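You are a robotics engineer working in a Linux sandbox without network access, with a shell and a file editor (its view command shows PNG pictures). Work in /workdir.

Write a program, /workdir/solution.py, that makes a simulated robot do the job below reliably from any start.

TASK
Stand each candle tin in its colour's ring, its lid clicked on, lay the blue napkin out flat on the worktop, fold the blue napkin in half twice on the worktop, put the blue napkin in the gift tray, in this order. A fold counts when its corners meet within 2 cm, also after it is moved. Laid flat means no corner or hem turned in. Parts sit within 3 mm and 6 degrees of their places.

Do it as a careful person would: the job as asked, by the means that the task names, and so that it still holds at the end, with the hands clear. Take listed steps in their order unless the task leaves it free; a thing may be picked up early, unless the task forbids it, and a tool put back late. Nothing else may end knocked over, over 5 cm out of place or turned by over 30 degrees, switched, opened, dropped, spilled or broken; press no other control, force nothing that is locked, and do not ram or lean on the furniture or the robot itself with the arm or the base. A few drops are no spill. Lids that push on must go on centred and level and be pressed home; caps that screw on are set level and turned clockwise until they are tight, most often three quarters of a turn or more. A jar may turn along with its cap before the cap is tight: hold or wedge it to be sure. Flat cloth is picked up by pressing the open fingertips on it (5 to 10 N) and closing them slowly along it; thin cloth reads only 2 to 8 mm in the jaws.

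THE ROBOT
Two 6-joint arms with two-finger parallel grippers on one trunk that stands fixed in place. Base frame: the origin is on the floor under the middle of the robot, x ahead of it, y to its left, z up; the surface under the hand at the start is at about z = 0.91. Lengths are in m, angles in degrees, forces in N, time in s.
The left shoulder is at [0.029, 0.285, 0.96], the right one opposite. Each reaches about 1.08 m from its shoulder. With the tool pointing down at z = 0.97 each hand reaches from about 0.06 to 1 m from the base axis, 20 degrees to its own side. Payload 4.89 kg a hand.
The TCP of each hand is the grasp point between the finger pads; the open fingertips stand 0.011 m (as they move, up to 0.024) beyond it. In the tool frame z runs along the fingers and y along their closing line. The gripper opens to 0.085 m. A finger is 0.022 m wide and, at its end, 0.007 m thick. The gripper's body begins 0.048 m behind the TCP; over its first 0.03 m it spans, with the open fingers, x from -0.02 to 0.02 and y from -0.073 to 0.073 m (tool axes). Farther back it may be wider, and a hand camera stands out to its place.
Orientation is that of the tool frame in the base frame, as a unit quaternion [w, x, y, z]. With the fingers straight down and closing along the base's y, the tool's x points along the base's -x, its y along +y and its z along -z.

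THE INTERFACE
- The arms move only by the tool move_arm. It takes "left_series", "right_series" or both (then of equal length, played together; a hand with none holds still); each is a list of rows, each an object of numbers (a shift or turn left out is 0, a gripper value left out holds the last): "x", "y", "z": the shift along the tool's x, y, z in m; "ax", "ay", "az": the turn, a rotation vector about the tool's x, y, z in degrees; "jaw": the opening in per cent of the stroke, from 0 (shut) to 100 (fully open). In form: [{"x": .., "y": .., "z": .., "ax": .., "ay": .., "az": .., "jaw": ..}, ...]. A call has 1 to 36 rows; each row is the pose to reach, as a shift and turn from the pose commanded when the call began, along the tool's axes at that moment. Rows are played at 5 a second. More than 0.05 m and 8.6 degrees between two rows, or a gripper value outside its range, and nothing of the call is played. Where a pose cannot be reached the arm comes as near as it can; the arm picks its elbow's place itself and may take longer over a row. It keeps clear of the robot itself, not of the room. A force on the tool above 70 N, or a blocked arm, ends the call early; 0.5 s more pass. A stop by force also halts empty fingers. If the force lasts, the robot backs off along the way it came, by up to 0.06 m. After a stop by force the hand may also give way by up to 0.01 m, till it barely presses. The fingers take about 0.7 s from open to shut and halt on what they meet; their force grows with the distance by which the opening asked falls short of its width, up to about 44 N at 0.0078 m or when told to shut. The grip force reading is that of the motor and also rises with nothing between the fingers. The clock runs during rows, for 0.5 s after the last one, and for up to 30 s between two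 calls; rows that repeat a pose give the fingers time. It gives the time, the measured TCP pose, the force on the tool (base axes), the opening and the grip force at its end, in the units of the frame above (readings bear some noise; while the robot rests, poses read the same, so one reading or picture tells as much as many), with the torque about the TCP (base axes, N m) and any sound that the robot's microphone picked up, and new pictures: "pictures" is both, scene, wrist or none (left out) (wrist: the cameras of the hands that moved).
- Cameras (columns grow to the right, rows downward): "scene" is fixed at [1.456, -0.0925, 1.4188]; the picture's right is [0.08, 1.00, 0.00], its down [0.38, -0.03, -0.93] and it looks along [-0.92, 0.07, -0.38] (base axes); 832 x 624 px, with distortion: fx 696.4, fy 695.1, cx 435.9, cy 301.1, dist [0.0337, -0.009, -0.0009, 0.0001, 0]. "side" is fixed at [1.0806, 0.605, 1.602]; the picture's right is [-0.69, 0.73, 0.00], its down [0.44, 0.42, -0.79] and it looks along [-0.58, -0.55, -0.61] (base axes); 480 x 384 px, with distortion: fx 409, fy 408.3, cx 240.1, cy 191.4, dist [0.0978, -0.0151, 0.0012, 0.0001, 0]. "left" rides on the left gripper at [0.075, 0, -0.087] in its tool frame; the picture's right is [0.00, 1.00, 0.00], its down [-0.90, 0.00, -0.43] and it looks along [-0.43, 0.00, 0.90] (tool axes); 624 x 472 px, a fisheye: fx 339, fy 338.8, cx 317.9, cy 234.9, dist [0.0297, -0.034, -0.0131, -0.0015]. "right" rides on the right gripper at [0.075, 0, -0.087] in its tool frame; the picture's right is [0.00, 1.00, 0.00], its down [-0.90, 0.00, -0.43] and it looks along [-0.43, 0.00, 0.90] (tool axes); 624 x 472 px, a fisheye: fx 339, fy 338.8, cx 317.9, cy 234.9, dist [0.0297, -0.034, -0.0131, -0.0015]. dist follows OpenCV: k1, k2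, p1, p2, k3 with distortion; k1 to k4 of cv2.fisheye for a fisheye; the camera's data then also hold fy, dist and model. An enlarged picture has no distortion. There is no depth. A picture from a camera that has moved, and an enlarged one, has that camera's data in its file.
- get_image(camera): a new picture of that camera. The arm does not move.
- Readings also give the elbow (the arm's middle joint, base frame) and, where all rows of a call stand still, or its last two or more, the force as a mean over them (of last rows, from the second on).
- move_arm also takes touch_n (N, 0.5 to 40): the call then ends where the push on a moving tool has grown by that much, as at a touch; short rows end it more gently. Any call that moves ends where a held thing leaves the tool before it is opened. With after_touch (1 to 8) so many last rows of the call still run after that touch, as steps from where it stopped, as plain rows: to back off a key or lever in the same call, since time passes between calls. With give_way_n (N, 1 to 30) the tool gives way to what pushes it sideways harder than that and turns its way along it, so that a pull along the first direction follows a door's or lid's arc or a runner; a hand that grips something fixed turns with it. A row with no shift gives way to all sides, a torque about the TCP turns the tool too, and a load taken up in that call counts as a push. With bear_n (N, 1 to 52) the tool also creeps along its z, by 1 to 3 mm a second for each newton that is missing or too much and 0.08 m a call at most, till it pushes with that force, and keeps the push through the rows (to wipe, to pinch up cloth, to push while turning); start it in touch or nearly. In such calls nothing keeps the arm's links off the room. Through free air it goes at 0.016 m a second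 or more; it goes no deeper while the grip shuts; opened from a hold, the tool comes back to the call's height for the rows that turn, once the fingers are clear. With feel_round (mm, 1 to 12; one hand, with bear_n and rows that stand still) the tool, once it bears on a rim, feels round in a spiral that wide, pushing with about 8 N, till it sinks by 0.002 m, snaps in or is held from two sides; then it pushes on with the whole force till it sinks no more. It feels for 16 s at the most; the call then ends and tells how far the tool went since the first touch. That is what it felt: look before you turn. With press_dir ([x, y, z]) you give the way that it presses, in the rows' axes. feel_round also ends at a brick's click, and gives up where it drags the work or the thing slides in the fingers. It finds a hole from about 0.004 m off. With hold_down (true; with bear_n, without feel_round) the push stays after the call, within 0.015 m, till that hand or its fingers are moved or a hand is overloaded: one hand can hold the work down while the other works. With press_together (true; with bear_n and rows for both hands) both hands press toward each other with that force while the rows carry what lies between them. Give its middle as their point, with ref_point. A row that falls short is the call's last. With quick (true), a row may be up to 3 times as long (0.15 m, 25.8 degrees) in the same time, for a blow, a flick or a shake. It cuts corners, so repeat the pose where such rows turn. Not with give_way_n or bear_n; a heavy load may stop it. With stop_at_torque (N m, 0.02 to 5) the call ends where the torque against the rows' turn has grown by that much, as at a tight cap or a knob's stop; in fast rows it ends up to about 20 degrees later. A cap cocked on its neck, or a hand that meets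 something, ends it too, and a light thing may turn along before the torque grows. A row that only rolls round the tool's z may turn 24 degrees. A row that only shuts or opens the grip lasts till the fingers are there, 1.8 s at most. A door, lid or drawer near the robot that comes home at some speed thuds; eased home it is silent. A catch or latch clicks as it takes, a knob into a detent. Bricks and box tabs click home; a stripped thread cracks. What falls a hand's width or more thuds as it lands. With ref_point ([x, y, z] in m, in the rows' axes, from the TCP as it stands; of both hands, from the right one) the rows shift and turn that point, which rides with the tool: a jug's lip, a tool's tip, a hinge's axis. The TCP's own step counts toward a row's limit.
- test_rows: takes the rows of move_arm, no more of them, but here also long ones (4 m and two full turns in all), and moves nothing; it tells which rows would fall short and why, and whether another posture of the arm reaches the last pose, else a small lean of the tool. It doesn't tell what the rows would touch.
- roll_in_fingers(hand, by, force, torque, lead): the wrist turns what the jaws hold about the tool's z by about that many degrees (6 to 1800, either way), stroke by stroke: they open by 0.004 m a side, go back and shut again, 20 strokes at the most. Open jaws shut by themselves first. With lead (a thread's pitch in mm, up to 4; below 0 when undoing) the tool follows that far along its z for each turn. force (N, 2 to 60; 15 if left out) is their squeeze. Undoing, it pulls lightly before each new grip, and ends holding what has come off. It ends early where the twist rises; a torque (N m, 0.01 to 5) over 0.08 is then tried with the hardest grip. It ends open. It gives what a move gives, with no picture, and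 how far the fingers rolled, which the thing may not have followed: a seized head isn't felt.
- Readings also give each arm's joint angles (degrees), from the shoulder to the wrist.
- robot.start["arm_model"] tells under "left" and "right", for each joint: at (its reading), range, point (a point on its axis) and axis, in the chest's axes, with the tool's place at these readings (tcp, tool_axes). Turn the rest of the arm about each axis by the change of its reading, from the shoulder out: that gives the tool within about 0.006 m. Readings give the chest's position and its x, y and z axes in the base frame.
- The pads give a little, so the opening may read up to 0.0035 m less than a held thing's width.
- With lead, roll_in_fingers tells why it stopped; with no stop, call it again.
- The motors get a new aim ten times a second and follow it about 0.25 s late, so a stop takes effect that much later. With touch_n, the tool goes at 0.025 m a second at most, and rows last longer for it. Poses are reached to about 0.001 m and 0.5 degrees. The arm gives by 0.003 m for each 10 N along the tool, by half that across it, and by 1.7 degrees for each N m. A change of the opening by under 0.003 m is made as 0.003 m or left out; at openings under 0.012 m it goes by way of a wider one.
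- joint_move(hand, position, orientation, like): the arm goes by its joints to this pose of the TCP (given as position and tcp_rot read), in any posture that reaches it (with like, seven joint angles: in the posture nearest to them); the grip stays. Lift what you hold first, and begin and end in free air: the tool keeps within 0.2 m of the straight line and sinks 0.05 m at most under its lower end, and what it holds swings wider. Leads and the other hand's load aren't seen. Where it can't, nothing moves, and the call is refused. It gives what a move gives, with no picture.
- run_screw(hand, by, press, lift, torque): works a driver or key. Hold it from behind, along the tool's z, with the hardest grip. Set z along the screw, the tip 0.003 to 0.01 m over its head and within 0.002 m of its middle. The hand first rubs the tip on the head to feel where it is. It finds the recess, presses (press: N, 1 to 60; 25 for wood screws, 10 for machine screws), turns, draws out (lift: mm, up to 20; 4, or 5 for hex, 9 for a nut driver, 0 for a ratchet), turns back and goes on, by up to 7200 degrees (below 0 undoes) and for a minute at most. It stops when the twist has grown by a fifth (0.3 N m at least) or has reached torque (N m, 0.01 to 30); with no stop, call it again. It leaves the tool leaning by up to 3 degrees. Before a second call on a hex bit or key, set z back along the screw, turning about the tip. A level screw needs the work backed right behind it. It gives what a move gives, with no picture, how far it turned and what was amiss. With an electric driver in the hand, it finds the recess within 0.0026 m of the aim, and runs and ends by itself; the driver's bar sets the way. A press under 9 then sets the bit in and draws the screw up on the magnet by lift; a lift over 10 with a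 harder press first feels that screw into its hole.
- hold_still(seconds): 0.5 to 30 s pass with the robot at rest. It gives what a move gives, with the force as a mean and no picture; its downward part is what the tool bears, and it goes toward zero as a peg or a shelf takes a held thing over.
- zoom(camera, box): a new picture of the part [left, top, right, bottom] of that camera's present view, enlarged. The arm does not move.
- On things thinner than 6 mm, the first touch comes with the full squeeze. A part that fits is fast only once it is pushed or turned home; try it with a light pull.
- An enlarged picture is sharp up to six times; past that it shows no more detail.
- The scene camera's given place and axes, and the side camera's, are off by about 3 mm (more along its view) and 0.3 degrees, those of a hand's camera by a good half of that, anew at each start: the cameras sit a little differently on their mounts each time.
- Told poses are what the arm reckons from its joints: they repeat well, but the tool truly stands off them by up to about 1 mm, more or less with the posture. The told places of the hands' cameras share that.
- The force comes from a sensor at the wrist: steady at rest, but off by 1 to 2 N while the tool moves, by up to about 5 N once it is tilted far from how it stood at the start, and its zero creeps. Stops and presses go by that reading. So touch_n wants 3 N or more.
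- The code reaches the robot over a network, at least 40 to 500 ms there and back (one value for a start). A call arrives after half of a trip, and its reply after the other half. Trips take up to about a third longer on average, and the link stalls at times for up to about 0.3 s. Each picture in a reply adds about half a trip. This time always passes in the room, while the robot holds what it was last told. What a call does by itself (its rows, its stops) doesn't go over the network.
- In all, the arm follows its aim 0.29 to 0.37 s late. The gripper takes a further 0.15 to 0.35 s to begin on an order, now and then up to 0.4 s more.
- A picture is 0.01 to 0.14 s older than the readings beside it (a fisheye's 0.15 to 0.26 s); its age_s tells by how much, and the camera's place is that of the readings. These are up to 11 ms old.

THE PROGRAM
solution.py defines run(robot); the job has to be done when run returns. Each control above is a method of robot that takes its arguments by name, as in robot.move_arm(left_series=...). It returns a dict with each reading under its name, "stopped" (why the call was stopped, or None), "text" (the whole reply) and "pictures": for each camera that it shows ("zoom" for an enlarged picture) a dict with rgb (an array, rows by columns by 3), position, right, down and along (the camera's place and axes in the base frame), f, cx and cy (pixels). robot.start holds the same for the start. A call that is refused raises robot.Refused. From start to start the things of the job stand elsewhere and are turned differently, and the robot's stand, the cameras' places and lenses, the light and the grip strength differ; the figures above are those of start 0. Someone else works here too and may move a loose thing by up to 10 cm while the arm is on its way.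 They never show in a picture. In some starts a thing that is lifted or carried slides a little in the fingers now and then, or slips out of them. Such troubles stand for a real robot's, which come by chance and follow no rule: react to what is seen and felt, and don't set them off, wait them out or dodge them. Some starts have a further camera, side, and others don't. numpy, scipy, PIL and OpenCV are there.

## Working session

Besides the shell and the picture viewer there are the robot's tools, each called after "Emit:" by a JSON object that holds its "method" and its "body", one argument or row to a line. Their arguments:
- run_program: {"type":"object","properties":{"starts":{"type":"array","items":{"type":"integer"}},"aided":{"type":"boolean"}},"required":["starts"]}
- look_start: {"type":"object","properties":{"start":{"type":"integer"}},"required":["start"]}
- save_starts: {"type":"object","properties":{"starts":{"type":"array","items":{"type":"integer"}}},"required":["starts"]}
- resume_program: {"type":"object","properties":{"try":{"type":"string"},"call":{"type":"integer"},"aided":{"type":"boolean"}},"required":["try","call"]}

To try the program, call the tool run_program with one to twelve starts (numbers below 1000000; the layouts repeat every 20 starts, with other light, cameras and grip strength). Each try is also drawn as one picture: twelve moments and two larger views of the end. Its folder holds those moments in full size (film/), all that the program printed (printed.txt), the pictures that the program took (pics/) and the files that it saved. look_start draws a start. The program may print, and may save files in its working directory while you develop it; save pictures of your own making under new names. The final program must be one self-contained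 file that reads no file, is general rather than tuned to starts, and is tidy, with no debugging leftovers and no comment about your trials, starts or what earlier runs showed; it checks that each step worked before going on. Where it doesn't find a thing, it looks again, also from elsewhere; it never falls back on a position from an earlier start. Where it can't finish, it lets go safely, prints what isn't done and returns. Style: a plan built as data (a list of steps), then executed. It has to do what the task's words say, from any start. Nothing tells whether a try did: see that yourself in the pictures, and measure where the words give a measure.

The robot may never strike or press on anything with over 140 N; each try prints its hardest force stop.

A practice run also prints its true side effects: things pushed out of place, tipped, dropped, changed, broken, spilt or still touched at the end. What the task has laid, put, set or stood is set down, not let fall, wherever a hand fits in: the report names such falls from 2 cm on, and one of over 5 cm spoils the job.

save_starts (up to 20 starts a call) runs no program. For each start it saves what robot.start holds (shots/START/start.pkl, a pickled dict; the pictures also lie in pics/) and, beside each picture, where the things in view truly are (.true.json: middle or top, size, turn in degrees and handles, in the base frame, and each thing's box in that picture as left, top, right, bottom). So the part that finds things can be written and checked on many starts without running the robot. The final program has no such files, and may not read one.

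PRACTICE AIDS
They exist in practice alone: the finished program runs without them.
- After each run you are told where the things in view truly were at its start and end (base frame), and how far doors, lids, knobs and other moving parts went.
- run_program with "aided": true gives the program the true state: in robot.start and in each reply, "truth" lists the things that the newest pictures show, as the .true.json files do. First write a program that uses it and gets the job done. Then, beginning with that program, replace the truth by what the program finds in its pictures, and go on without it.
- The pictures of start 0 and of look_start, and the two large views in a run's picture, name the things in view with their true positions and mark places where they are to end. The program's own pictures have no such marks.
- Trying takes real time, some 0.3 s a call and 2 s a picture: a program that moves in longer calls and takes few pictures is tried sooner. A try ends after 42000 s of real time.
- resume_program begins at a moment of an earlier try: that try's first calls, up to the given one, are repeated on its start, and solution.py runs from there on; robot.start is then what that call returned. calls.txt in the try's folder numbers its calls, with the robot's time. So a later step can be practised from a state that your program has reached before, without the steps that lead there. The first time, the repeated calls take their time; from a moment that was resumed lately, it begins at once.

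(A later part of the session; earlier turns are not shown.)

```bash
cd /workdir && cat src/a_head.py src/d_arms.py src/z_run.py dev/hook.py
```

```text
"""Pack the gift tray: tins into their rings, lids on, napkin flattened, folded twice and put in."""
import itertools
from collections import namedtuple

import cv2
import numpy as np
from scipy import ndimage, optimize
from scipy.spatial.transform import Rotation

TABLE = 0.91
HANDS = ('left', 'right')
SIDE = {'left': 1, 'right': -1}

# A round thing: its height, its outer radius, and its visible edges as (radius, depth under its top).
Shape = namedtuple('Shape', 'height radius edges')
TIN = Shape(0.034, 0.025, ((0.0241, 0.0), (0.0250, 0.0)))
LID = Shape(0.012, 0.028, ((0.0261, 0.0), (0.0275, 0.0013)))
RING = Shape(0.008, 0.030, ((0.0298, 0.0), (0.0272, 0.0), (0.0259, 0.008)))
COLOURS = {'teal': (-0.6, 0.0), 'orange': (0.2, -0.8), 'purple': (0.2, 0.6), 'pink': (0.2, 0.1)}  # as tints
NAPKIN = 0.29  # its side
STRIPE = 0.007  # width of its white stripes; one of them runs along an edge

# The gift tray, from the middle of its four rings.
SLOTS = np.array([[-0.048, -0.037], [-0.048, 0.037], [0.048, -0.037], [0.048, 0.037]])
NAPKIN_BED = np.array([0.0, -0.173])
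TRAY_HALF = 0.103
TRAY_FLOOR = TABLE + 0.005
RING_TOP = TRAY_FLOOR + RING.height
TIN_TOP = TRAY_FLOOR + TIN.height
LID_TOP = TIN_TOP + 0.002


class Trouble(Exception):
    """A step did not work out."""


class Rumpled(Trouble):
    """The napkin is out of shape and has to be laid flat again."""


def unit(v):
    v = np.asarray(v, float)
    return v / np.linalg.norm(v)


def apart(a, b):
    """Distance on the worktop."""
    return float(np.hypot(a[0] - b[0], a[1] - b[1]))


def at(xy, z):
    return np.array([xy[0], xy[1], z], float)


def heading(v):
    return float(np.degrees(np.arctan2(v[1], v[0])))


def turned(v, degrees):
    c, s = np.cos(np.radians(degrees)), np.sin(np.radians(degrees))
    return np.asarray(v, float) @ np.array([[c, s], [-s, c]])


# ---------------------------------------------------------------- arms and cameras

DOWN = Rotation.from_quat([0, 1, 0, 0])
STROKE = 0.085
STRAIGHT = 0.81  # the most that upper arm and forearm may span


def pose(xyz, yaw=0.0, lean=(0.0, 0.0)):
    """A tool pose: the TCP, the turn about the upright, and the lean about base x and y, in degrees."""
    return np.array([*xyz, yaw, *lean], float)


def attitude(p):
    return Rotation.from_rotvec([p[4], p[5], 0], degrees=True) * Rotation.from_euler('z', p[3], degrees=True) * DOWN


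def posed(xyz, rotation, near):
    """The pose with this attitude, its turn about the upright taken next to near."""
    turn = rotation * DOWN.inv()
    yaw = np.degrees(2 * np.arctan2(*turn.as_quat()[2:]))
    lean = (turn * Rotation.from_euler('z', -yaw, degrees=True)).as_rotvec(degrees=True)
    return pose(xyz, (yaw - near + 180) % 360 - 180 + near, lean[:2])


def shifted(p, x=0.0, y=0.0, z=0.0):
    return p + [x, y, z, 0, 0, 0]


def raised(p, z):
    return shifted(p, z=z - p[2])


def fingertips(width):
    """How far the fingertips stand beyond the TCP at this opening."""
    return 0.011 + 0.057 * (np.sqrt(1 - (width / 0.114 - 0.087) ** 2) - 0.755)


def shoulder(hand):
    return np.array([0.06, 0.42 * SIDE[hand]])


def span(hand, p):
    """Distance from the shoulder joint to the wrist joint at this pose."""
    along = attitude(p).apply([0, 0, 1.0])
    wrist = p[:3] - 0.242 * along - at(shoulder(hand), 0.96)
    swing = np.arctan2(wrist[1], wrist[0]) + SIDE[hand] * np.arcsin(0.134 / np.hypot(wrist[0], wrist[1]))
    ahead, across = np.array([[np.cos(swing), np.sin(swing), 0], [-np.sin(swing), np.cos(swing), 0]])
    wrist = wrist - 0.1 * unit(np.cross(along, across))
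    return np.hypot(wrist @ ahead, wrist[2])


def reaches(hand, *poses, spare=0.0):
    return all(span(hand, p) < STRAIGHT - spare for p in poses)


def by_tips(tips, width, yaw, lean=(0.0, 0.0), splay=0.0):
    """The pose that has the point midway between the fingertips at tips.
    Splay tilts the hand toward its camera and leaves the pads in their planes."""
    p = posed(tips, attitude(pose(tips, yaw, lean)) * Rotation.from_euler('y', -splay, degrees=True), yaw)
    return shifted(p, *-attitude(p).apply([0, 0, fingertips(width)]))


def within_reach(hand, p):
    """The pose, leaning away from the shoulder as far as it has to for the arm to get there."""
    outward = unit(p[:2] - shoulder(hand))
    leaning = (p + [0, 0, 0, 0, outward[1] * lean, -outward[0] * lean] for lean in range(0, 46, 3))
    return next((q for q in leaning if reaches(hand, q)), p)


class Arms:
    """Moves the arms through poses in the base frame and keeps track of the poses last commanded."""

    def __init__(self, robot):
        self.robot = robot
        self.state = dict(robot.start)
        self.clicks = 0  # how many have been heard
        self.aim = {hand: pose((0, 0, 0)) for hand in HANDS}
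        self.aim = {hand: self.measured(hand) for hand in HANDS}

    def measured(self, hand):
        w, x, y, z = self.state[hand + '_tcp_rot']
        return posed(self.state[hand + '_position'], Rotation.from_quat([x, y, z, w]), self.aim[hand][3])

    def width(self, hand):
        return self.state[hand + '_width']

    def force(self, hand):
        return np.array(self.state[hand + '_contact_force'], float)

    def _play(self, paths, options):
        """One call of move_arm; paths gives each hand's (pose, opening) for every row."""
        series = {}
        for hand, path in paths.items():
            back = attitude(self.aim[hand]).inv()
            series[hand + '_series'] = rows = []
            for p, width in path:
                values = [*back.apply(p[:3] - self.aim[hand][:3]), *(back * attitude(p)).as_rotvec(degrees=True)]
                rows.append(dict(zip(('x', 'y', 'z', 'ax', 'ay', 'az'), map(float, values))))
                if width is not None:
                    rows[-1]['jaw'] = float(np.clip(100 * width / STROKE, 0, 100))
        reply = self.robot.move_arm(**series, **options)
        self.state.update(reply)
        self.clicks += any('heard' in line and ('snap' in line or 'click' in line) for line in reply['text'].split('\n'))
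        for hand, path in paths.items():
            now, meant = self.measured(hand), path[-1][0]
            if 'feel_round' not in options:
                turn, give = attitude(now), [0.00015, 0.00015, 0.00045 if 'bear_n' in options else 0.0003]
                now[:3] -= turn.apply(turn.inv().apply(self.force(hand)) * give)
            if reply['stopped'] or 'bear_n' in options or np.linalg.norm((now - meant)[:3]) > 0.004:
                self.aim[hand] = now
            elif not np.allclose(meant, self.aim[hand]):
                self.aim[hand] = (now + meant) / 2
        return reply

    def short(self, goals):
        return any(np.linalg.norm((self.aim[hand] - goal)[:3]) > 0.01 for hand, goal in goals.items())

    def play(self, paths, **options):
        """Plays the rows in as few calls as may be, and gives the last reply."""
        count, first = max(map(len, paths.values())), 0
        paths = {hand: path + path[-1:] * (count - len(path)) for hand, path in paths.items()}
        while True:
            last = min(first + 36, count)
            while any(np.abs(p - self.aim[hand])[3:].sum() > 170 for hand in paths for p, _ in paths[hand][first:last]):
                last -= 1
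            reply = self._play({hand: path[first:last] for hand, path in paths.items()}, options)
            if reply['stopped'] or last == count or self.short({h: path[last - 1][0] for h, path in paths.items()}):
                return reply
            first = last

    def move(self, goals, step=0.045, width=None, rest=0, **options):
        """Takes each hand of goals through its pose or list of poses, in step with the other."""
        goals = {hand: np.atleast_2d(way) for hand, way in goals.items()}
        now = {hand: self.aim[hand] for hand in goals}
        paths = {hand: [] for hand in goals}
        for leg in range(max(map(len, goals.values()))):
            moves = {hand: way[min(leg, len(way) - 1)] - now[hand] for hand, way in goals.items()}
            rows = int(max(max(np.linalg.norm(m[:3]) / step, (abs(m[3]) + np.hypot(*m[4:])) / 8)
                           for m in moves.values())) + 1
            for hand, m in moves.items():
                paths[hand] += [(now[hand] + m * (row + 1) / rows, width) for row in range(rows)]
                now[hand] = now[hand] + m
        return self.play({hand: path + path[-1:] * rest for hand, path in paths.items()}, **options)

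    def go(self, goals, **options):
        """A move that nothing should stop."""
        reply = self.move(goals, **options)
        if reply['stopped']:
            raise Trouble(reply['stopped'].split(';')[0])
        if self.short({hand: np.atleast_2d(way)[-1] for hand, way in goals.items()}):
            raise Trouble('the arm did not get there')
        return reply

    def grip(self, hands, width, rows=3):
        return self.play({hand: [(self.aim[hand], width)] * rows for hand in hands})

    def bear(self, hand, force, rows=4, **options):
        return self.play({hand: [(self.aim[hand], None)] * rows}, bear_n=force, **options)


class Eyes:
    """The hand cameras. Their pictures are given with the camera's place as calibrated."""

    def __init__(self, robot, arms):
        self.robot, self.arms = robot, arms
        self.error = {hand: np.zeros(3) for hand in HANDS}
        self.mount, self.sight, self.lens = {}, {}, {}
        for hand in HANDS:
            pic, p = self._as_arrays(robot.start['pictures'][hand]), arms.measured(hand)
            back = attitude(p).inv()
            self.mount[hand] = back.apply(pic['position'] - p[:3])
            self.sight[hand] = back.apply(unit(pic['along'] - 0.28 * pic['down']))  # middle of the view above the fingers
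            self.lens[hand] = dict(pic, **{axis: back.apply(pic[axis]) for axis in ('right', 'down', 'along')})

    @staticmethod
    def _as_arrays(pic):
        return dict(pic, **{key: np.array(pic[key], float) for key in ('position', 'right', 'down', 'along')})

    def _corrected(self, hand, pic):
        pic = self._as_arrays(pic)
        pic['position'] += attitude(self.arms.measured(hand)).apply(self.error[hand])
        return pic

    def picture(self, hand):
        return self._corrected(hand, self.robot.get_image(camera=hand)['pictures'][hand])

    def close_up(self, hand, point, half=0.045):
        """An enlarged picture of what lies within half of the point."""
        p, lens = self.arms.measured(hand), self.lens[hand]
        local = attitude(p).inv().apply(point - p[:3])
        size = np.array(lens['rgb'].shape[1::-1])
        r = min(half * lens['f'] / np.linalg.norm(local - self.mount[hand]), size[1] / 2 - 1)
        middle = np.clip(project(dict(lens, position=self.mount[hand]), local), r, size - r)
        box = [int(v) for v in (*(middle - r), *(middle + r))]
        return self._corrected(hand, self.robot.zoom(camera=hand, box=box)['pictures']['zoom'])

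    def over(self, hand, xy, z, yaw):
        """The pose at TCP height z that has the camera straight over xy."""
        return pose(at(xy - attitude(pose((0, 0, 0), yaw)).apply(self.mount[hand])[:2], z), yaw)

    def viewpoint(self, hand, xy, height):
        """A pose within reach from which the camera, this high over the worktop, has xy in the middle of its view."""
        outward = unit(xy - shoulder(hand))
        for lean in range(0, 50, 5):
            p = pose((0, 0, 0), 0, (outward[1] * lean, -outward[0] * lean))
            ray = attitude(p).apply(self.sight[hand])
            p[:3] = at(xy, TABLE) + ray * height / ray[2] - attitude(p).apply(self.mount[hand])
            if reaches(hand, p, spare=0.01):
                break
        return p



# ---------------------------------------------------------------- the plan

Step = namedtuple('Step', 'outcome action arguments tries')
LAY_FLAT = Step('the napkin laid out flat', lay_flat, (), 12)
PLAN = [
    Step('the gift tray found', get_bearings, (), 3),
    Step('the right camera calibrated', calibrate_right, (), 3),
    *(Step(f'the {colour} tin stood in its ring', stand_tin, (colour,), 5) for colour in COLOURS),
    *(Step(f'the lid clicked onto the {colour} tin', close_tin, (colour,), 5) for colour in COLOURS),
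    LAY_FLAT,
    Step('the napkin folded once', fold_once, (), 9),
    Step('the napkin folded twice', fold_again, (), 7),
    Step('the napkin put in the tray', put_in_tray, (), 7),
]


def recover(bench):
    """Puts down whatever is held, lifts the hands clear and forgets where the loose things were."""
    arms = bench.arms
    for hand in HANDS:
        if (holds(arms, hand, TIN) or holds(arms, hand, LID)) and arms.state[hand + '_finger_force'] > 10:
            if np.hypot(*arms.aim[hand][4:]) > 45:  # the arm has no room under a hand that lies so flat
                high = raised(arms.aim[hand], SAFE + 0.05)
                arms.move({hand: [high, pose(high[:3], high[3])]})
            arms.move({hand: raised(arms.aim[hand], TABLE + 0.02)}, step=0.005, touch_n=4)
    holding = [hand for hand in HANDS if holds_cloth(arms, hand)]
    if any(arms.aim[hand][2] > TABLE + 0.05 for hand in holding):
        lay_down(bench, holding)
    for hand in HANDS:
        arms.grip([hand], min(arms.width(hand) + 0.02, STROKE))
    for hand in HANDS:
        if arms.aim[hand][2] < SAFE - 0.025:
            arms.move({hand: within_reach(hand, raised(arms.aim[hand], SAFE))})
    bench.discs, bench.cloth = [], None


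def run(robot):
    bench, number, tried = Bench(robot), 0, [0] * len(PLAN)
    while number < len(PLAN) and tried[number] < PLAN[number].tries:
        step = PLAN[number]
        tried[number] += 1
        try:
            step.action(bench, *step.arguments)
            print('done:', step.outcome)
            number += 1
        except (Trouble, robot.Refused) as trouble:
            print(f'trouble with "{step.outcome}": {trouble}')
            recover(bench)
            if isinstance(trouble, Rumpled):
                number = PLAN.index(LAY_FLAT)
    for step in PLAN[number:]:
        print('NOT DONE:', step.outcome)

# ---- dev harness
import time as _time, pickle as _pickle
_T0=_time.time(); _B=[None]; _N=[0]
def LOG(*a):
    open('log.txt','a').write(' '.join(str(x) for x in ('%.0f'%_B[0].arms.state['t'],)+a)+'\n')
_print=print
def print(*a):
    LOG(*a); 
    if a[0]!='done:': _print('%.0f'%_B[0].arms.state['t'],*a)
_init=Bench.__init__
def _i(s,r): _B[0]=s; _init(s,r)
_TRUTH=[None]
Bench.__init__=_i
_play=Arms._play
def _p(s,paths,options):
    r=_play(s,paths,options)
    extra=[l for l in r['text'].split('\n') if not l.startswith(('left','right','t:','chest')) and 'as much as was asked' not in l and l.strip()]
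    if extra: LOG('  TEXT',list(paths),{k:v for k,v in options.items()},' | '.join(extra)[:260])
    for h,p in paths.items():
        d=s.measured(h)-p[-1][0]
        if not r['stopped'] and 'bear_n' not in options and np.linalg.norm(d[:3])>0.004: LOG('  SHORT',h,np.round(p[-1][0],3),np.round(d,3),s.force(h))
    return r
Arms._play=_p
_corr=Eyes._corrected
def _c(s,hand,pic):
    pic=_corr(s,hand,pic); _N[0]+=1
    _pickle.dump({k:v for k,v in pic.items() if k!='rgb'}|dict(hand=hand,t=s.arms.state['t'],png=cv2.imencode('.png',pic['rgb'])[1]),open('q%03d.pkl'%_N[0],'wb')); return pic
Eyes._corrected=_c
_fit=fit_circle
def fit_circle(pic,guess,shape,**k):
    r=_fit(pic,guess,shape,**k); LOG('  fit q%d'%_N[0],{TIN:'tin',LID:'lid',RING:'ring'}[shape],np.round(r[0],4),np.round((r[0]-guess)*1000,1),round(r[1],1),round(r[2],2)); return r
_fd=find_discs
def find_discs(*a):
    D=_fd(*a); LOG('  discs q%d'%_N[0],' '.join('%s(%.2f,%.2f)[%.2f,%.2f]'%(colour_of(d.shade),*d.seen[:2],*d.shade) for d in D)); return D
_run=run
def run(robot):
    _run(robot); b=_B[0]; LOG('cal',b.eyes.error,'edge',b.edge,'tray',b.tray,b.tray_turn,'real',round(_time.time()-_T0))

def _pic(s,hand):
    r=s.robot.get_image(camera=hand); n=[t for t in r.get('truth',[]) if t['name']=='blue napkin']; _TRUTH[0]=n[0] if n else None
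    return s._corrected(hand,r['pictures'][hand])
Eyes.picture=_pic
def LOGCLOTH(c):
    N=_TRUTH[0]; step=[f.function for f in __import__('inspect').stack(0) if f.function in ('lay_flat','fold_once','fold_again','put_in_tray')]
    LOG('CLOTH q%d'%_N[0],step[:1],'sides',np.round(c.sides*1000).astype(int),'bulge %.0f area %.3f turn %.0f blunt %.0f'%(c.bulge*1000,c.area/NAPKIN**2,c.turn,c.blunt.max()*1000),np.round(c.corners*1000).astype(int).tolist())
    if N:
        C=np.array(N['own_corners']); D=np.linalg.norm(C[:,None]-C[None],axis=-1)
        LOG('  TRUE',np.round(C*1000).astype(int).tolist(),'open',N['lies_open'],'top',N['top_z'],'d',np.round(np.sort(D[np.triu_indices(4,1)])*1000).astype(int))
    im=np.ascontiguousarray(c.view.rgb[::-1,::-1,::-1].astype(np.uint8)); px=lambda p: tuple(int(a) for a in (len(im)-1-c.view.pixel(p))[::-1])
    for k in c.corners: cv2.circle(im,px(k),2,(0,0,255),-1)
    for k in (N['own_corners'] if N else []): cv2.circle(im,px(k[:2]),2,(0,255,0),-1)
    cv2.imwrite('c%03d_%s.jpg'%(_N[0],step[0] if step else ''),im[100:-100,100:-100] if len(im)>500 else im)
def SNAP(name,point,half=0.2):
    robot=_B[0].arms.robot; W,H=832,624; p=_SCENE
    d=point-p['position']; uv=np.array([p['f']*(d@p['right'])/(d@p['along'])+p['cx'],p['f']*(d@p['down'])/(d@p['along'])+p['cy']]); r=half*p['f']/np.linalg.norm(d)
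    u=np.clip(uv[0],r,W-r); v=np.clip(uv[1],r,H-r)
    cv2.imwrite('s%03d_%s.jpg'%(_N[0],name),robot.zoom(camera='scene',box=[int(a) for a in (u-r,v-r,u+r,v+r)])['pictures']['zoom']['rgb'][:,:,::-1])
def WRIST(name,h):
    cv2.imwrite('w%03d_%s.jpg'%(_N[0],name),(255*(_B[0].arms.robot.get_image(camera=h)['pictures'][h]['rgb'][60:420,130:500,::-1]/255.)**0.7).astype(np.uint8))
_run2=run
def run(robot):
    global _SCENE
    _SCENE=Eyes._as_arrays((robot.start['pictures'].get('scene') or robot.get_image(camera='scene')['pictures']['scene']))
    _run2(robot)
V={}
def FAIL(what,b):
    if V.get('fail')==what:
        V['fail']='done'
        if what=='drop': b.arms.grip(['right'],.03); b.arms.grip(['right'],0,rows=4)
        else: raise Rumpled('forced')
```

```bash
cd /workdir && cat src/g_napkin.py
```

```text
# ---------------------------------------------------------------- the napkin: looking and holding

OVERHANG = 0.015  # how far the napkin's end stands over the worktop's edge to be gripped
SCOOP = -60  # lean of a hand that grips it there
ABREAST = 0.05  # half the distance between two hands that hold one end of the folded napkin
CLOSE = 0.063  # half the least distance between two upright hands
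EVEN, REACHING = (12, 12), (2, 25)  # how far the left and the right one then lean away from the other

# Length and breadth of the napkin's blue as seen from above, and how far an outline may be off them.
Form = namedtuple('Form', 'long short slack blunt bulge')
FLAT = Form(0.288, 0.285, 0.012, 0.0085, 0.018)
DOG_EARED = Form(0.288, 0.283, 0.014, 0.035, 0.03)
DOUBLED = Form(0.283, 0.142, 0.014, 0.02, 0.014)
QUARTERED = Form(0.147, 0.145, 0.015, 0.02, 0.014)


def lane(bench):
    """y of the middle of the strip of worktop on which the napkin is worked."""
    return bench.tray[1] - 0.475


def bed(bench):
    """The middle of the napkin's place in the tray."""
    return bench.tray + turned(NAPKIN_BED, bench.tray_turn)


def look_at_napkin(bench, xy=None, height=0.42):
    """Finds the napkin and looks at it from straight above."""
    home = np.array([bench.edge + 0.16, lane(bench)])
    for guess in (home if xy is None else xy, home + [0, 0.22], home - [0, 0.25], home + [0.18, 0]):
        for _ in range(3):
            pic = bench.look_down('left' if guess[1] > -0.08 else 'right', guess, height)
            view = TopView(pic, guess, 0.3, TABLE + 0.002)
            mask = blue(view) * (view.xy[..., 0] > bench.edge - 0.06)
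            points = outline(view, mask)
            if points is None:
                break
            cloth = Cloth(view, mask, points)
            LOGCLOTH(cloth)
            if apart(cloth.centre, guess) < 0.06:
                return cloth
            guess = cloth.centre
    raise Trouble('the napkin is not to be seen')


def lies_as(cloth, form):
    """Whether the outline is a clean rectangle of this form."""
    short, long = sorted((cloth.sides[:2] + cloth.sides[2:]) / 2)
    return (cloth.blunt.max() < form.blunt and cloth.bulge < form.bulge
            and np.abs(cloth.sides[:2] - cloth.sides[2:]).max() < 0.02
            and max(abs(long - form.long), abs(short - form.short)) < form.slack)


def last_seen(bench):
    """The napkin as the step before left it or, after a trouble, as it is now."""
    cloth, bench.cloth = bench.cloth or look_at_napkin(bench), None
    return cloth


def pair(middle, height, half, turn=0.0, lean=0.0, yaw=None, width=0.0, splay=(0, 0)):
    """Both hands, half from the middle on either side, leaning about the line between them.
    Their cameras are on the outside, unless a yaw is given for both."""
    return {hand: within_reach(hand, by_tips(at(middle + turned([0, side * half], turn), TABLE + height),
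                                             width, turn + (yaw or -90 * side), turned([0, lean], turn), outward))
            for (hand, side), outward in zip(SIDE.items(), splay)}


def pair_of(left, right):
    """Middle, half distance and turn of two spots."""
    return (left + right) / 2, apart(left, right) / 2, heading(turned(left - right, -90))


def go_through(arms, stations, **options):
    return arms.go({hand: [station[hand] for station in stations] for hand in stations[0]}, **options)


def part(arms, xy, splay):
    """Takes the two hands up over xy and away from each other."""
    go_through(arms, [pair(xy, 0.16, ABREAST, lean=-30, splay=splay), pair([xy[0], min(xy[1], 0.1)], 0.18, 0.2, lean=-20)])


def come_down(bench, spots, width):
    """Brings the fingertips of the hands just over their spots on the worktop, given as (xy, yaw)."""
    arms = bench.arms
    close = len(spots) == 2 and apart(*(xy for xy, _ in spots.values())) < 2 * CLOSE
    goals = {hand: within_reach(hand, by_tips(at(xy, TABLE + 0.004 + 0.002 * close), width, yaw, splay=EVEN[0] * close))
             for hand, (xy, yaw) in spots.items()}
    above = {hand: within_reach(hand, shifted(goal, z=0.06)) for hand, goal in goals.items()}
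    if len(goals) == 1:
        bench.travel(*next(iter(above.items())), width=width)
    else:
        arms.go({hand: [within_reach(hand, shifted(p, y=0.08 * SIDE[hand] * close, z=SAFE + 0.03 - p[2])), p]
                 for hand, p in above.items()}, width=width)
    arms.move({hand: shifted(goal, z=0.015) for hand, goal in goals.items()}, step=0.02)
    arms.move(goals, step=0.008)


def holds_cloth(arms, hand, least=0.0006, most=0.0135):
    return least < arms.width(hand) < most


def check_held(arms, hands=HANDS):
    LOG('held', [(arms.width(h), arms.state[h + '_finger_force'], np.round(arms.force(h), 1).tolist()) for h in hands])
    if not all(holds_cloth(arms, hand) for hand in hands):
        raise Trouble('the cloth slipped out of the fingers')


def pinch(bench, spots, width):
    """Presses the open fingertips on the cloth and closes them along it."""
    arms = bench.arms
    come_down(bench, spots, width)
    widths = [width, width, *np.linspace(width, 0, 6), 0, 0]
    arms.play({hand: [(arms.aim[hand], w) for w in widths] for hand in spots}, bear_n=7)
    arms.move({hand: shifted(arms.measured(hand), z=0.002) for hand in spots}, width=0.0, rest=2)
    LOG('held', [(arms.width(h), arms.state[h + '_finger_force'], np.round(arms.force(h), 1).tolist()) for h in spots])
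    if not all(holds_cloth(arms, hand, least=0.00135) for hand in spots):
        raise Trouble('the fingers did not take the cloth')


def pull_taut(arms, place, half):
    """Draws the hands apart till the cloth between them is taut; place gives their poses for a half distance."""
    arms.move(place(half), step=0.004, touch_n=3)
    check_held(arms)
    tips = [arms.measured(h)[:3] + attitude(arms.measured(h)).apply([0, 0, fingertips(0)]) for h in HANDS]
    return apart(*tips) / 2 - 0.0015


def lift_off(arms, hands):
    """Lifts the fingertips off the cloth, and the hands away from each other."""
    arms.go({hand: [within_reach(hand, shifted(arms.aim[hand], z=0.04)),
                    within_reach(hand, shifted(raised(arms.aim[hand], SAFE), y=0.06 * SIDE[hand]))] for hand in hands})


def slide(bench, cloth, shifts):
    """Draws the left and the right side of the napkin along x, with fingertips pressed on its leading end."""
    arms, ahead = bench.arms, np.mean(shifts) > 0
    spots = {}
    for hand, k, shift in zip(HANDS, (3, 2) if ahead else (0, 1), shifts):
        xy = cloth.nearest(cloth.corners[k]) + turned([-0.03 if ahead else 0.03, -0.02 * SIDE[hand]], cloth.turn)
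        spots[hand] = (np.array([max(xy[0], bench.edge + 0.014 - min(shift, 0)), xy[1]]), -90 * SIDE[hand])
    if spots['left'][0][1] - spots['right'][0][1] < 0.09:
        spots = {'left': (cloth.heart, 0)}
    come_down(bench, spots, 0.026)
    ends = {hand: shifted(arms.aim[hand], shift, 0.001 * SIDE[hand]) for hand, shift in zip(spots, shifts)}
    arms.play({hand: [(arms.aim[hand], None)] * 2 for hand in spots}, bear_n=7)
    arms.move({hand: within_reach(hand, raised(end, arms.aim[hand][2])) for hand, end in ends.items()},
              step=0.01, rest=1, bear_n=7)
    lift_off(arms, spots)
    return look_at_napkin(bench, cloth.centre + [np.mean(shifts), 0])


def open_corner(bench, cloth, k):
    """Holds the napkin down with one hand. The other sweeps a turned-up corner outward, just clear of
    the cloth under it, and presses it flat."""
    arms, corner, depth = bench.arms, cloth.corners[k], cloth.blunt[k]
    sweeper, holder = HANDS if k in (0, 3) else HANDS[::-1]
    out, run = unit(corner - cloth.centre), 0.024 + 2 * depth
    yaw = (heading(out) + 90) % 180 - 90 - 90 * SIDE[sweeper]
    come_down(bench, {sweeper: (corner - run * out, yaw), holder: (corner - 0.28 * out, -90 * SIDE[holder])}, 0.0)
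    arms.bear(holder, 8, hold_down=True)
    arms.bear(sweeper, 4, rows=2)
    clear = shifted(arms.measured(sweeper), z=0.003)
    arms.move({sweeper: clear}, rest=1)
    LOG('clear', np.round(arms.measured(sweeper) - clear, 4)[2], arms.force(sweeper))
    arms.move({sweeper: within_reach(sweeper, shifted(clear, *(run - depth / 2) * out))}, step=0.006, touch_n=5)
    LOG('swept', k, arms.force(sweeper), arms.force(holder))
    arms.bear(sweeper, 10, rows=12)
    lift_off(arms, HANDS)
    return look_at_napkin(bench, cloth.centre)


def lay_down(bench, hands):
    """Trails the cloth that these hands hold down onto the middle of the worktop."""
    arms = bench.arms
    height = max(np.mean([arms.aim[hand][2] for hand in hands]) - TABLE, 0.1)
    for other in set(HANDS) - set(hands):
        arms.move({other: [raised(arms.aim[other], TABLE + height), pose((0.5, lane(bench) + 0.45 * SIDE[other], 1.2))]})
    x, y = np.mean([arms.aim[hand][:2] for hand in hands], axis=0)
    end = bench.edge + 0.08
    for place in ((x, y, height), (end + 0.7 * height, lane(bench), height), (end, lane(bench), 0.04)):
        shift = np.add(place, [0, 0, TABLE]) - np.mean([arms.aim[hand][:3] for hand in hands], axis=0)
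        arms.move({hand: within_reach(hand, shifted(arms.aim[hand], *shift)) for hand in hands}, step=0.03)
    bench.hem_faces = (1, 0)


# ---------------------------------------------------------------- the napkin: laying it flat

def fetch_back(bench, cloth):
    """Takes the napkin off the tray and onto the worktop."""
    arms = bench.arms
    pinch(bench, {'left': (cloth.heart, -90)}, 0.04)
    arms.go({'left': within_reach('left', raised(arms.aim['left'], TABLE + 0.3))}, step=0.03)
    lay_down(bench, ['left'])
    arms.grip(['left'], 0.03)


def all_on_top(bench, cloth):
    """Draws the napkin in till none of it hangs over the worktop's edge."""
    for _ in range(3):
        if cloth.points[:, 0].min() > bench.edge + 0.003:
            break
        spread = cloth.area > 0.7 * NAPKIN ** 2
        shifts = bench.edge + NAPKIN + 0.024 - cloth.corners[[3, 2], 0]
        cloth = slide(bench, cloth, np.maximum(shifts, 0.01) if spread else (0.07, 0.07))
    return cloth


def shake_out(bench, cloth):
    """Lifts the napkin by the ends of a hem, draws it taut and trails it over the worktop.
    A whole hem is let go just beyond the edge, where it drops open."""
    arms, y = bench.arms, lane(bench)
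    corners = sorted(find_hem(cloth.view, cloth.mask, bench.hem_faces), key=lambda corner: -corner.xy[1])
    depth = (0.011, 0.016, 0.021)[bench.misses % 3]
    spots = {hand: (c.xy + 0.011 * c.along + depth * c.inward, heading(turned(c.along, 90 * SIDE[hand])) - 90 * SIDE[hand])
             for hand, c in zip(HANDS, corners)}
    LOG('hem', spots)
    bench.misses += 1
    pinch(bench, spots, 0.032)
    bench.misses = 0
    middle, half, turn = pair_of(*(xy for xy, _ in spots.values()))
    arms.go({hand: within_reach(hand, shifted(arms.aim[hand], z=0.06)) for hand in HANDS}, step=0.03)
    high, splay = np.array([bench.edge + 0.2, y]), EVEN if half < CLOSE else (0, 0)
    go_through(arms, [pair(middle + (high - middle) * t, 0.08 + 0.215 * t, half, turn * (1 - t), -20 * t, splay=splay)
                      for t in (0.3, 0.65, 1)], step=0.04)
    FAIL('drop', bench)
    check_held(arms)
    half = pull_taut(arms, lambda h: pair(high, 0.295, h, lean=-20, splay=splay), 0.145)
    LOG('half', half)
    bench.hem_faces = (1, 0)
    end = bench.edge + (0 if half > 0.1 else 0.06)
    way = ((0.32, 0.29, -35), (0.32, 0.285, -35), (0.28, 0.225, -30), (0.12, 0.05, -5), (0.03, 0.01, 0), (-0.008, 0.006, 0))
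    go_through(arms, [pair([min(end + x, bench.edge + 0.32), y], z, half, lean=lean, splay=splay)
                      for x, z, lean in way], step=0.03)
    check_held(arms)
    arms.go(pair([end - 0.02, y], 0.006, half, splay=splay), width=0.03, rest=2)
    go_through(arms, [pair([end - 0.02, y], 0.12, half, splay=splay), pair([end, y], 0.13, max(half, 0.13))])


def lay_flat(bench):
    cloth = look_at_napkin(bench)
    if cloth.centre[1] > bed(bench)[1] - 0.12:
        fetch_back(bench, cloth)
        cloth = look_at_napkin(bench)
    shake_out(bench, all_on_top(bench, cloth))
    cloth = all_on_top(bench, look_at_napkin(bench, np.array([bench.edge + 0.13, lane(bench)])))
    for k in range(4):
        if lies_as(cloth, DOG_EARED) and cloth.blunt[k] > FLAT.blunt:
            cloth = all_on_top(bench, open_corner(bench, cloth, k))
    if not lies_as(cloth, FLAT) or cloth.points[:, 0].min() < bench.edge:
        if cloth.area > 0.8 * NAPKIN ** 2:
            tucked_under = lies_as(cloth, DOG_EARED) and cloth.blunt[2:].max() > FLAT.blunt
            bench.hem_faces = (1, 0) if tucked_under else (-1, 0)
        raise Trouble('it does not lie flat yet')
    bench.cloth = cloth


# ---------------------------------------------------------------- the napkin: folding it and putting it in

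def near_end(bench, cloth, form):
    """The left and the right corner of the folded napkin's near end.
    An end that stands far over the edge droops, so the doubled napkin is also measured from its far end."""
    ends = cloth.corners[:2].copy()
    if form is DOUBLED:
        ends[:, 0] = np.minimum(ends[:, 0] - STRIPE * (not bench.white_far),
                                cloth.corners[[3, 2], 0] + STRIPE * bench.white_far - NAPKIN - 0.002)
    return ends


def end_at_edge(bench, cloth, form):
    """Checks the napkin's folded form, and slides it till its near end stands the right way over the edge."""
    for _ in range(4):
        over = bench.edge - near_end(bench, cloth, form)[:, 0]
        LOG('near end', np.round(over, 4), bench.white_far)
        in_shape = lies_as(cloth, form)
        if in_shape and over.min() > 0.004 and over.max() < 0.027 and 0.01 < over.mean() < 0.023:
            return cloth
        drooping = (over.max() > 0.022 and abs(cloth.sides[2] - form.short) < form.slack
                    and cloth.area > 0.75 * form.long * form.short)
        if not (in_shape or drooping) or np.abs(over).max() > 0.12 or cloth.sides[1] < cloth.sides[0] - 0.03:
            break
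        cloth = slide(bench, cloth, over - OVERHANG if in_shape else over - 0.012)
    raise Rumpled('it does not lie neatly folded at the edge')


def fold_once(bench):
    """Lifts the napkin along its middle line and lays it down doubled, one end over the worktop's edge."""
    arms, cloth = bench.arms, last_seen(bench)
    if not lies_as(cloth, FLAT):
        raise Rumpled('it does not lie flat any more')
    left, right = cloth.middle_of(3), cloth.middle_of(1)
    across, inset = unit(left - right), 0.012
    white_left = cloth.whiteness(3) > cloth.whiteness(1)
    left, right = left + across * (STRIPE * white_left - inset), right - across * (STRIPE * (not white_left) - inset)
    bench.hem_faces, bench.white_far = (-1, 0), white_left
    pinch(bench, {'left': (left, heading(across)), 'right': (right, heading(across))}, 0.034)
    middle, half, turn = pair_of(left, right)

    def hanging(xy, half, turn):
        return pair(xy, 0.17, half, turn, yaw=90)

    arms.go(hanging(middle, half, turn), step=0.025)
    half = pull_taut(arms, lambda h: hanging(middle, h, turn), half + 0.008)
    LOG('half', half, white_left, cloth.whiteness(3), cloth.whiteness(1))
    crease = np.array([bench.edge - OVERHANG + NAPKIN / 2, min(lane(bench) + 0.11, 0.125)])

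    def along(run, z, lean):
        return pair(crease + [0, run], z, half, -90, lean, yaw=90)

    start = crease - [0, 0.22]
    go_through(arms, [hanging(middle + (start - middle) * t, half, turn - (90 + turn) * t)
                      for t in np.linspace(0, 1, 9)[1:]], rest=2)
    check_held(arms)
    way = ((-0.22, 0.142, 0), (-0.15, 0.119, -10), (-0.1, 0.083, -20), (-0.05, 0.035, -35), (0, 0.012, -35))
    go_through(arms, [along(*stop) for stop in way], step=0.02)
    check_held(arms)
    bench.hem_faces = (0, -1)
    arms.go(along(0, 0.016, -35), width=max(map(arms.width, HANDS)) + 0.012, rest=2)
    go_through(arms, [along(0.025, 0.03, -35), along(0.025, 0.09, -20)], step=0.015)
    arms.go({hand: pose((bench.edge + 0.1, 0.22 * SIDE[hand], SAFE + 0.07)) for hand in HANDS})
    bench.cloth = end_at_edge(bench, look_at_napkin(bench, crease - [0, 0.07]), DOUBLED)
    FAIL('f1', bench)


def grip_overhang(bench, y, splay):
    """Takes all layers of the end that stands over the worktop's edge between the fingers of both hands."""
    arms = bench.arms

    def lower_tips(run, z, width):
        middle = np.array([run, z]) + turned([width / 2, 0], -SCOOP)
        return pair([bench.edge + middle[0], y], middle[1], ABREAST, lean=SCOOP, width=width, splay=splay)

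    above = [pair([bench.edge + 0.05, y], 0.16, half, lean=-20, width=0.06, splay=splay) for half in (0.17, ABREAST)]
    go_through(arms, above + [lower_tips(-0.045, 0.03, 0.06)], width=0.06)
    go_through(arms, [lower_tips(-0.042, -0.036, 0.06), lower_tips(-0.022, -0.036, 0.06)], step=0.02)
    arms.move(lower_tips(-0.008, -0.036, 0.06), step=0.005, touch_n=8)
    rise = [(z, w, w) for z, w in zip(np.linspace(-0.032, -0.008, 6), np.linspace(0.055, 0.03, 6))]
    rise += [(-0.008, 0.03, w) for w in (0.03, 0.02, 0.01, 0, 0, 0, 0)]
    arms.play({hand: [(lower_tips(-0.008, z, w)[hand], opening) for z, w, opening in rise] for hand in HANDS})
    LOG('held', [(arms.width(h), arms.state[h + '_finger_force'], np.round(arms.force(h), 1).tolist()) for h in HANDS])
    if not all(holds_cloth(arms, hand, 0.0012, 0.008) for hand in HANDS):
        arms.grip(HANDS, 0.03, rows=4)
        go_through(arms, [lower_tips(-0.05, -0.008, 0.03), lower_tips(-0.05, 0.04, 0.03)], step=0.01)
        part(arms, [bench.edge + 0.05, y], splay)
        raise Trouble('the fingers did not take its end cleanly')


def fold_again(bench):
    """Draws the doubled napkin over the edge by one end till the other end stands over it, and lays end on end."""
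    arms, cloth = bench.arms, last_seen(bench)
    if lies_as(cloth, QUARTERED):
        bench.cloth = cloth
        return
    (x, y), half, askew = pair_of(*near_end(bench, end_at_edge(bench, cloth, DOUBLED), DOUBLED))
    grip_overhang(bench, y, EVEN)
    bench.white_far = not bench.white_far
    bite = bench.edge + 0.001 - x
    flap = NAPKIN / 2 - bite

    def along(run, z, lean):
        return pair([bench.edge - OVERHANG + run, y], z, ABREAST, lean=lean, splay=EVEN)

    def page(angle):
        return NAPKIN / 2 + flap * np.cos(np.radians(angle)), 0.012 + 0.8 * flap * np.sin(np.radians(angle))

    way = ((0.035, 0.05, -55), (0.06, 0.15, -35), (0.05, 0.25, -20), (0.03, 0.3, -15), (-0.04, 0.3, -15))
    go_through(arms, [along(*stop) for stop in way], step=0.03, rest=3)
    check_held(arms)
    way = ((-0.04, 0.24, -10), (0.03, 0.2, -5), (0.12, 0.14, 0), (0.21, 0.06, 15), (NAPKIN - bite - 0.005, 0.018, 20))
    go_through(arms, [along(*stop) for stop in way], step=0.02)
    check_held(arms)
    go_through(arms, [along(*page(angle), 20 - angle * 20 / 105) for angle in range(15, 106, 15)], step=0.02, rest=2)
    found = find_end(bench.eyes.picture('left'), np.array([bench.edge, y]))
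    if not found:
        raise Rumpled('its other end is not to be seen')
    corner, turn = found
    base = corner - turned([STRIPE * (not bench.white_far), half + 0.0035], turn)
    LOG('base', np.round(base - [bench.edge, y], 4), round(turn, 1), round(askew, 1))

    def over_base(run, z, lean, width=0.0):
        return pair(base + turned([run, 0], turn), z, ABREAST, turn - askew, lean, width=width, splay=EVEN)

    go_through(arms, [over_base(*page(angle), SCOOP * min((angle - 105) / 60, 1))
                      for angle in range(120, 181, 15)], step=0.02)
    check_held(arms)
    gap = max(map(arms.width, HANDS)) + 0.01
    arms.go(over_base(bite, 0.01 + gap / 2, SCOOP, gap), width=gap, rest=3)
    go_through(arms, [over_base(-0.022, 0.008 + gap / 2, SCOOP, gap), over_base(-0.025, 0.05, -40, gap)], step=0.01)
    part(arms, [bench.edge + 0.05, y], EVEN)
    bench.cloth = end_at_edge(bench, look_at_napkin(bench, base + [NAPKIN / 4, 0], 0.3), QUARTERED)
    FAIL('f2', bench)


def lies_in_tray(bench, cloth):
    return apart(cloth.centre, bed(bench)) < 0.03 and lies_as(cloth, QUARTERED)


def put_in_tray(bench):
    """Grips all layers of the folded napkin, carries it to the tray and lays it in, creased side first."""
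    arms, cloth = bench.arms, last_seen(bench)
    if lies_in_tray(bench, cloth):
        return
    bench.survey_tray()
    (x, y), _, askew = pair_of(*near_end(bench, end_at_edge(bench, cloth, QUARTERED), QUARTERED))
    grip_overhang(bench, y, REACHING)

    def in_bed(run, z, lean, width=0.0):
        return pair(bed(bench) + turned([run + bench.edge - OVERHANG - x, 0], bench.tray_turn), TRAY_FLOOR - TABLE + z,
                    ABREAST, bench.tray_turn - askew, lean, width=width, splay=REACHING)

    lift = ((0.015, 0.05, -55), (0.05, 0.13, -50), (0.07, 0.19, -50))
    go_through(arms, [pair([bench.edge + run, y], z, ABREAST, lean=lean, splay=REACHING) for run, z, lean in lift]
               + [in_bed(0.03, 0.185, -50), in_bed(0.061, 0.16, -50)], step=0.025, rest=3)
    check_held(arms)
    way = ((0.061, 0.13, -50), (0.034, 0.11, -50), (0.002, 0.085, -50), (-0.026, 0.055, -45), (-0.044, 0.028, -40),
           (-0.048, 0.016, -35), (-0.054, 0.016, -35))
    go_through(arms, [in_bed(*stop) for stop in way], step=0.012)
    check_held(arms)
    gap = max(map(arms.width, HANDS)) + 0.013
    arms.go(in_bed(-0.055, 0.02, -35, gap), width=gap, rest=3)
    go_through(arms, [in_bed(-0.073, 0.042, -35, gap), in_bed(-0.08, 0.1, -35, gap)], step=0.01)
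    part(arms, bed(bench) - [0.06, 0], REACHING)
    FAIL('tray', bench)
    if not lies_in_tray(bench, look_at_napkin(bench, bed(bench), 0.3)):
        raise Rumpled('it does not lie folded in its place')
```

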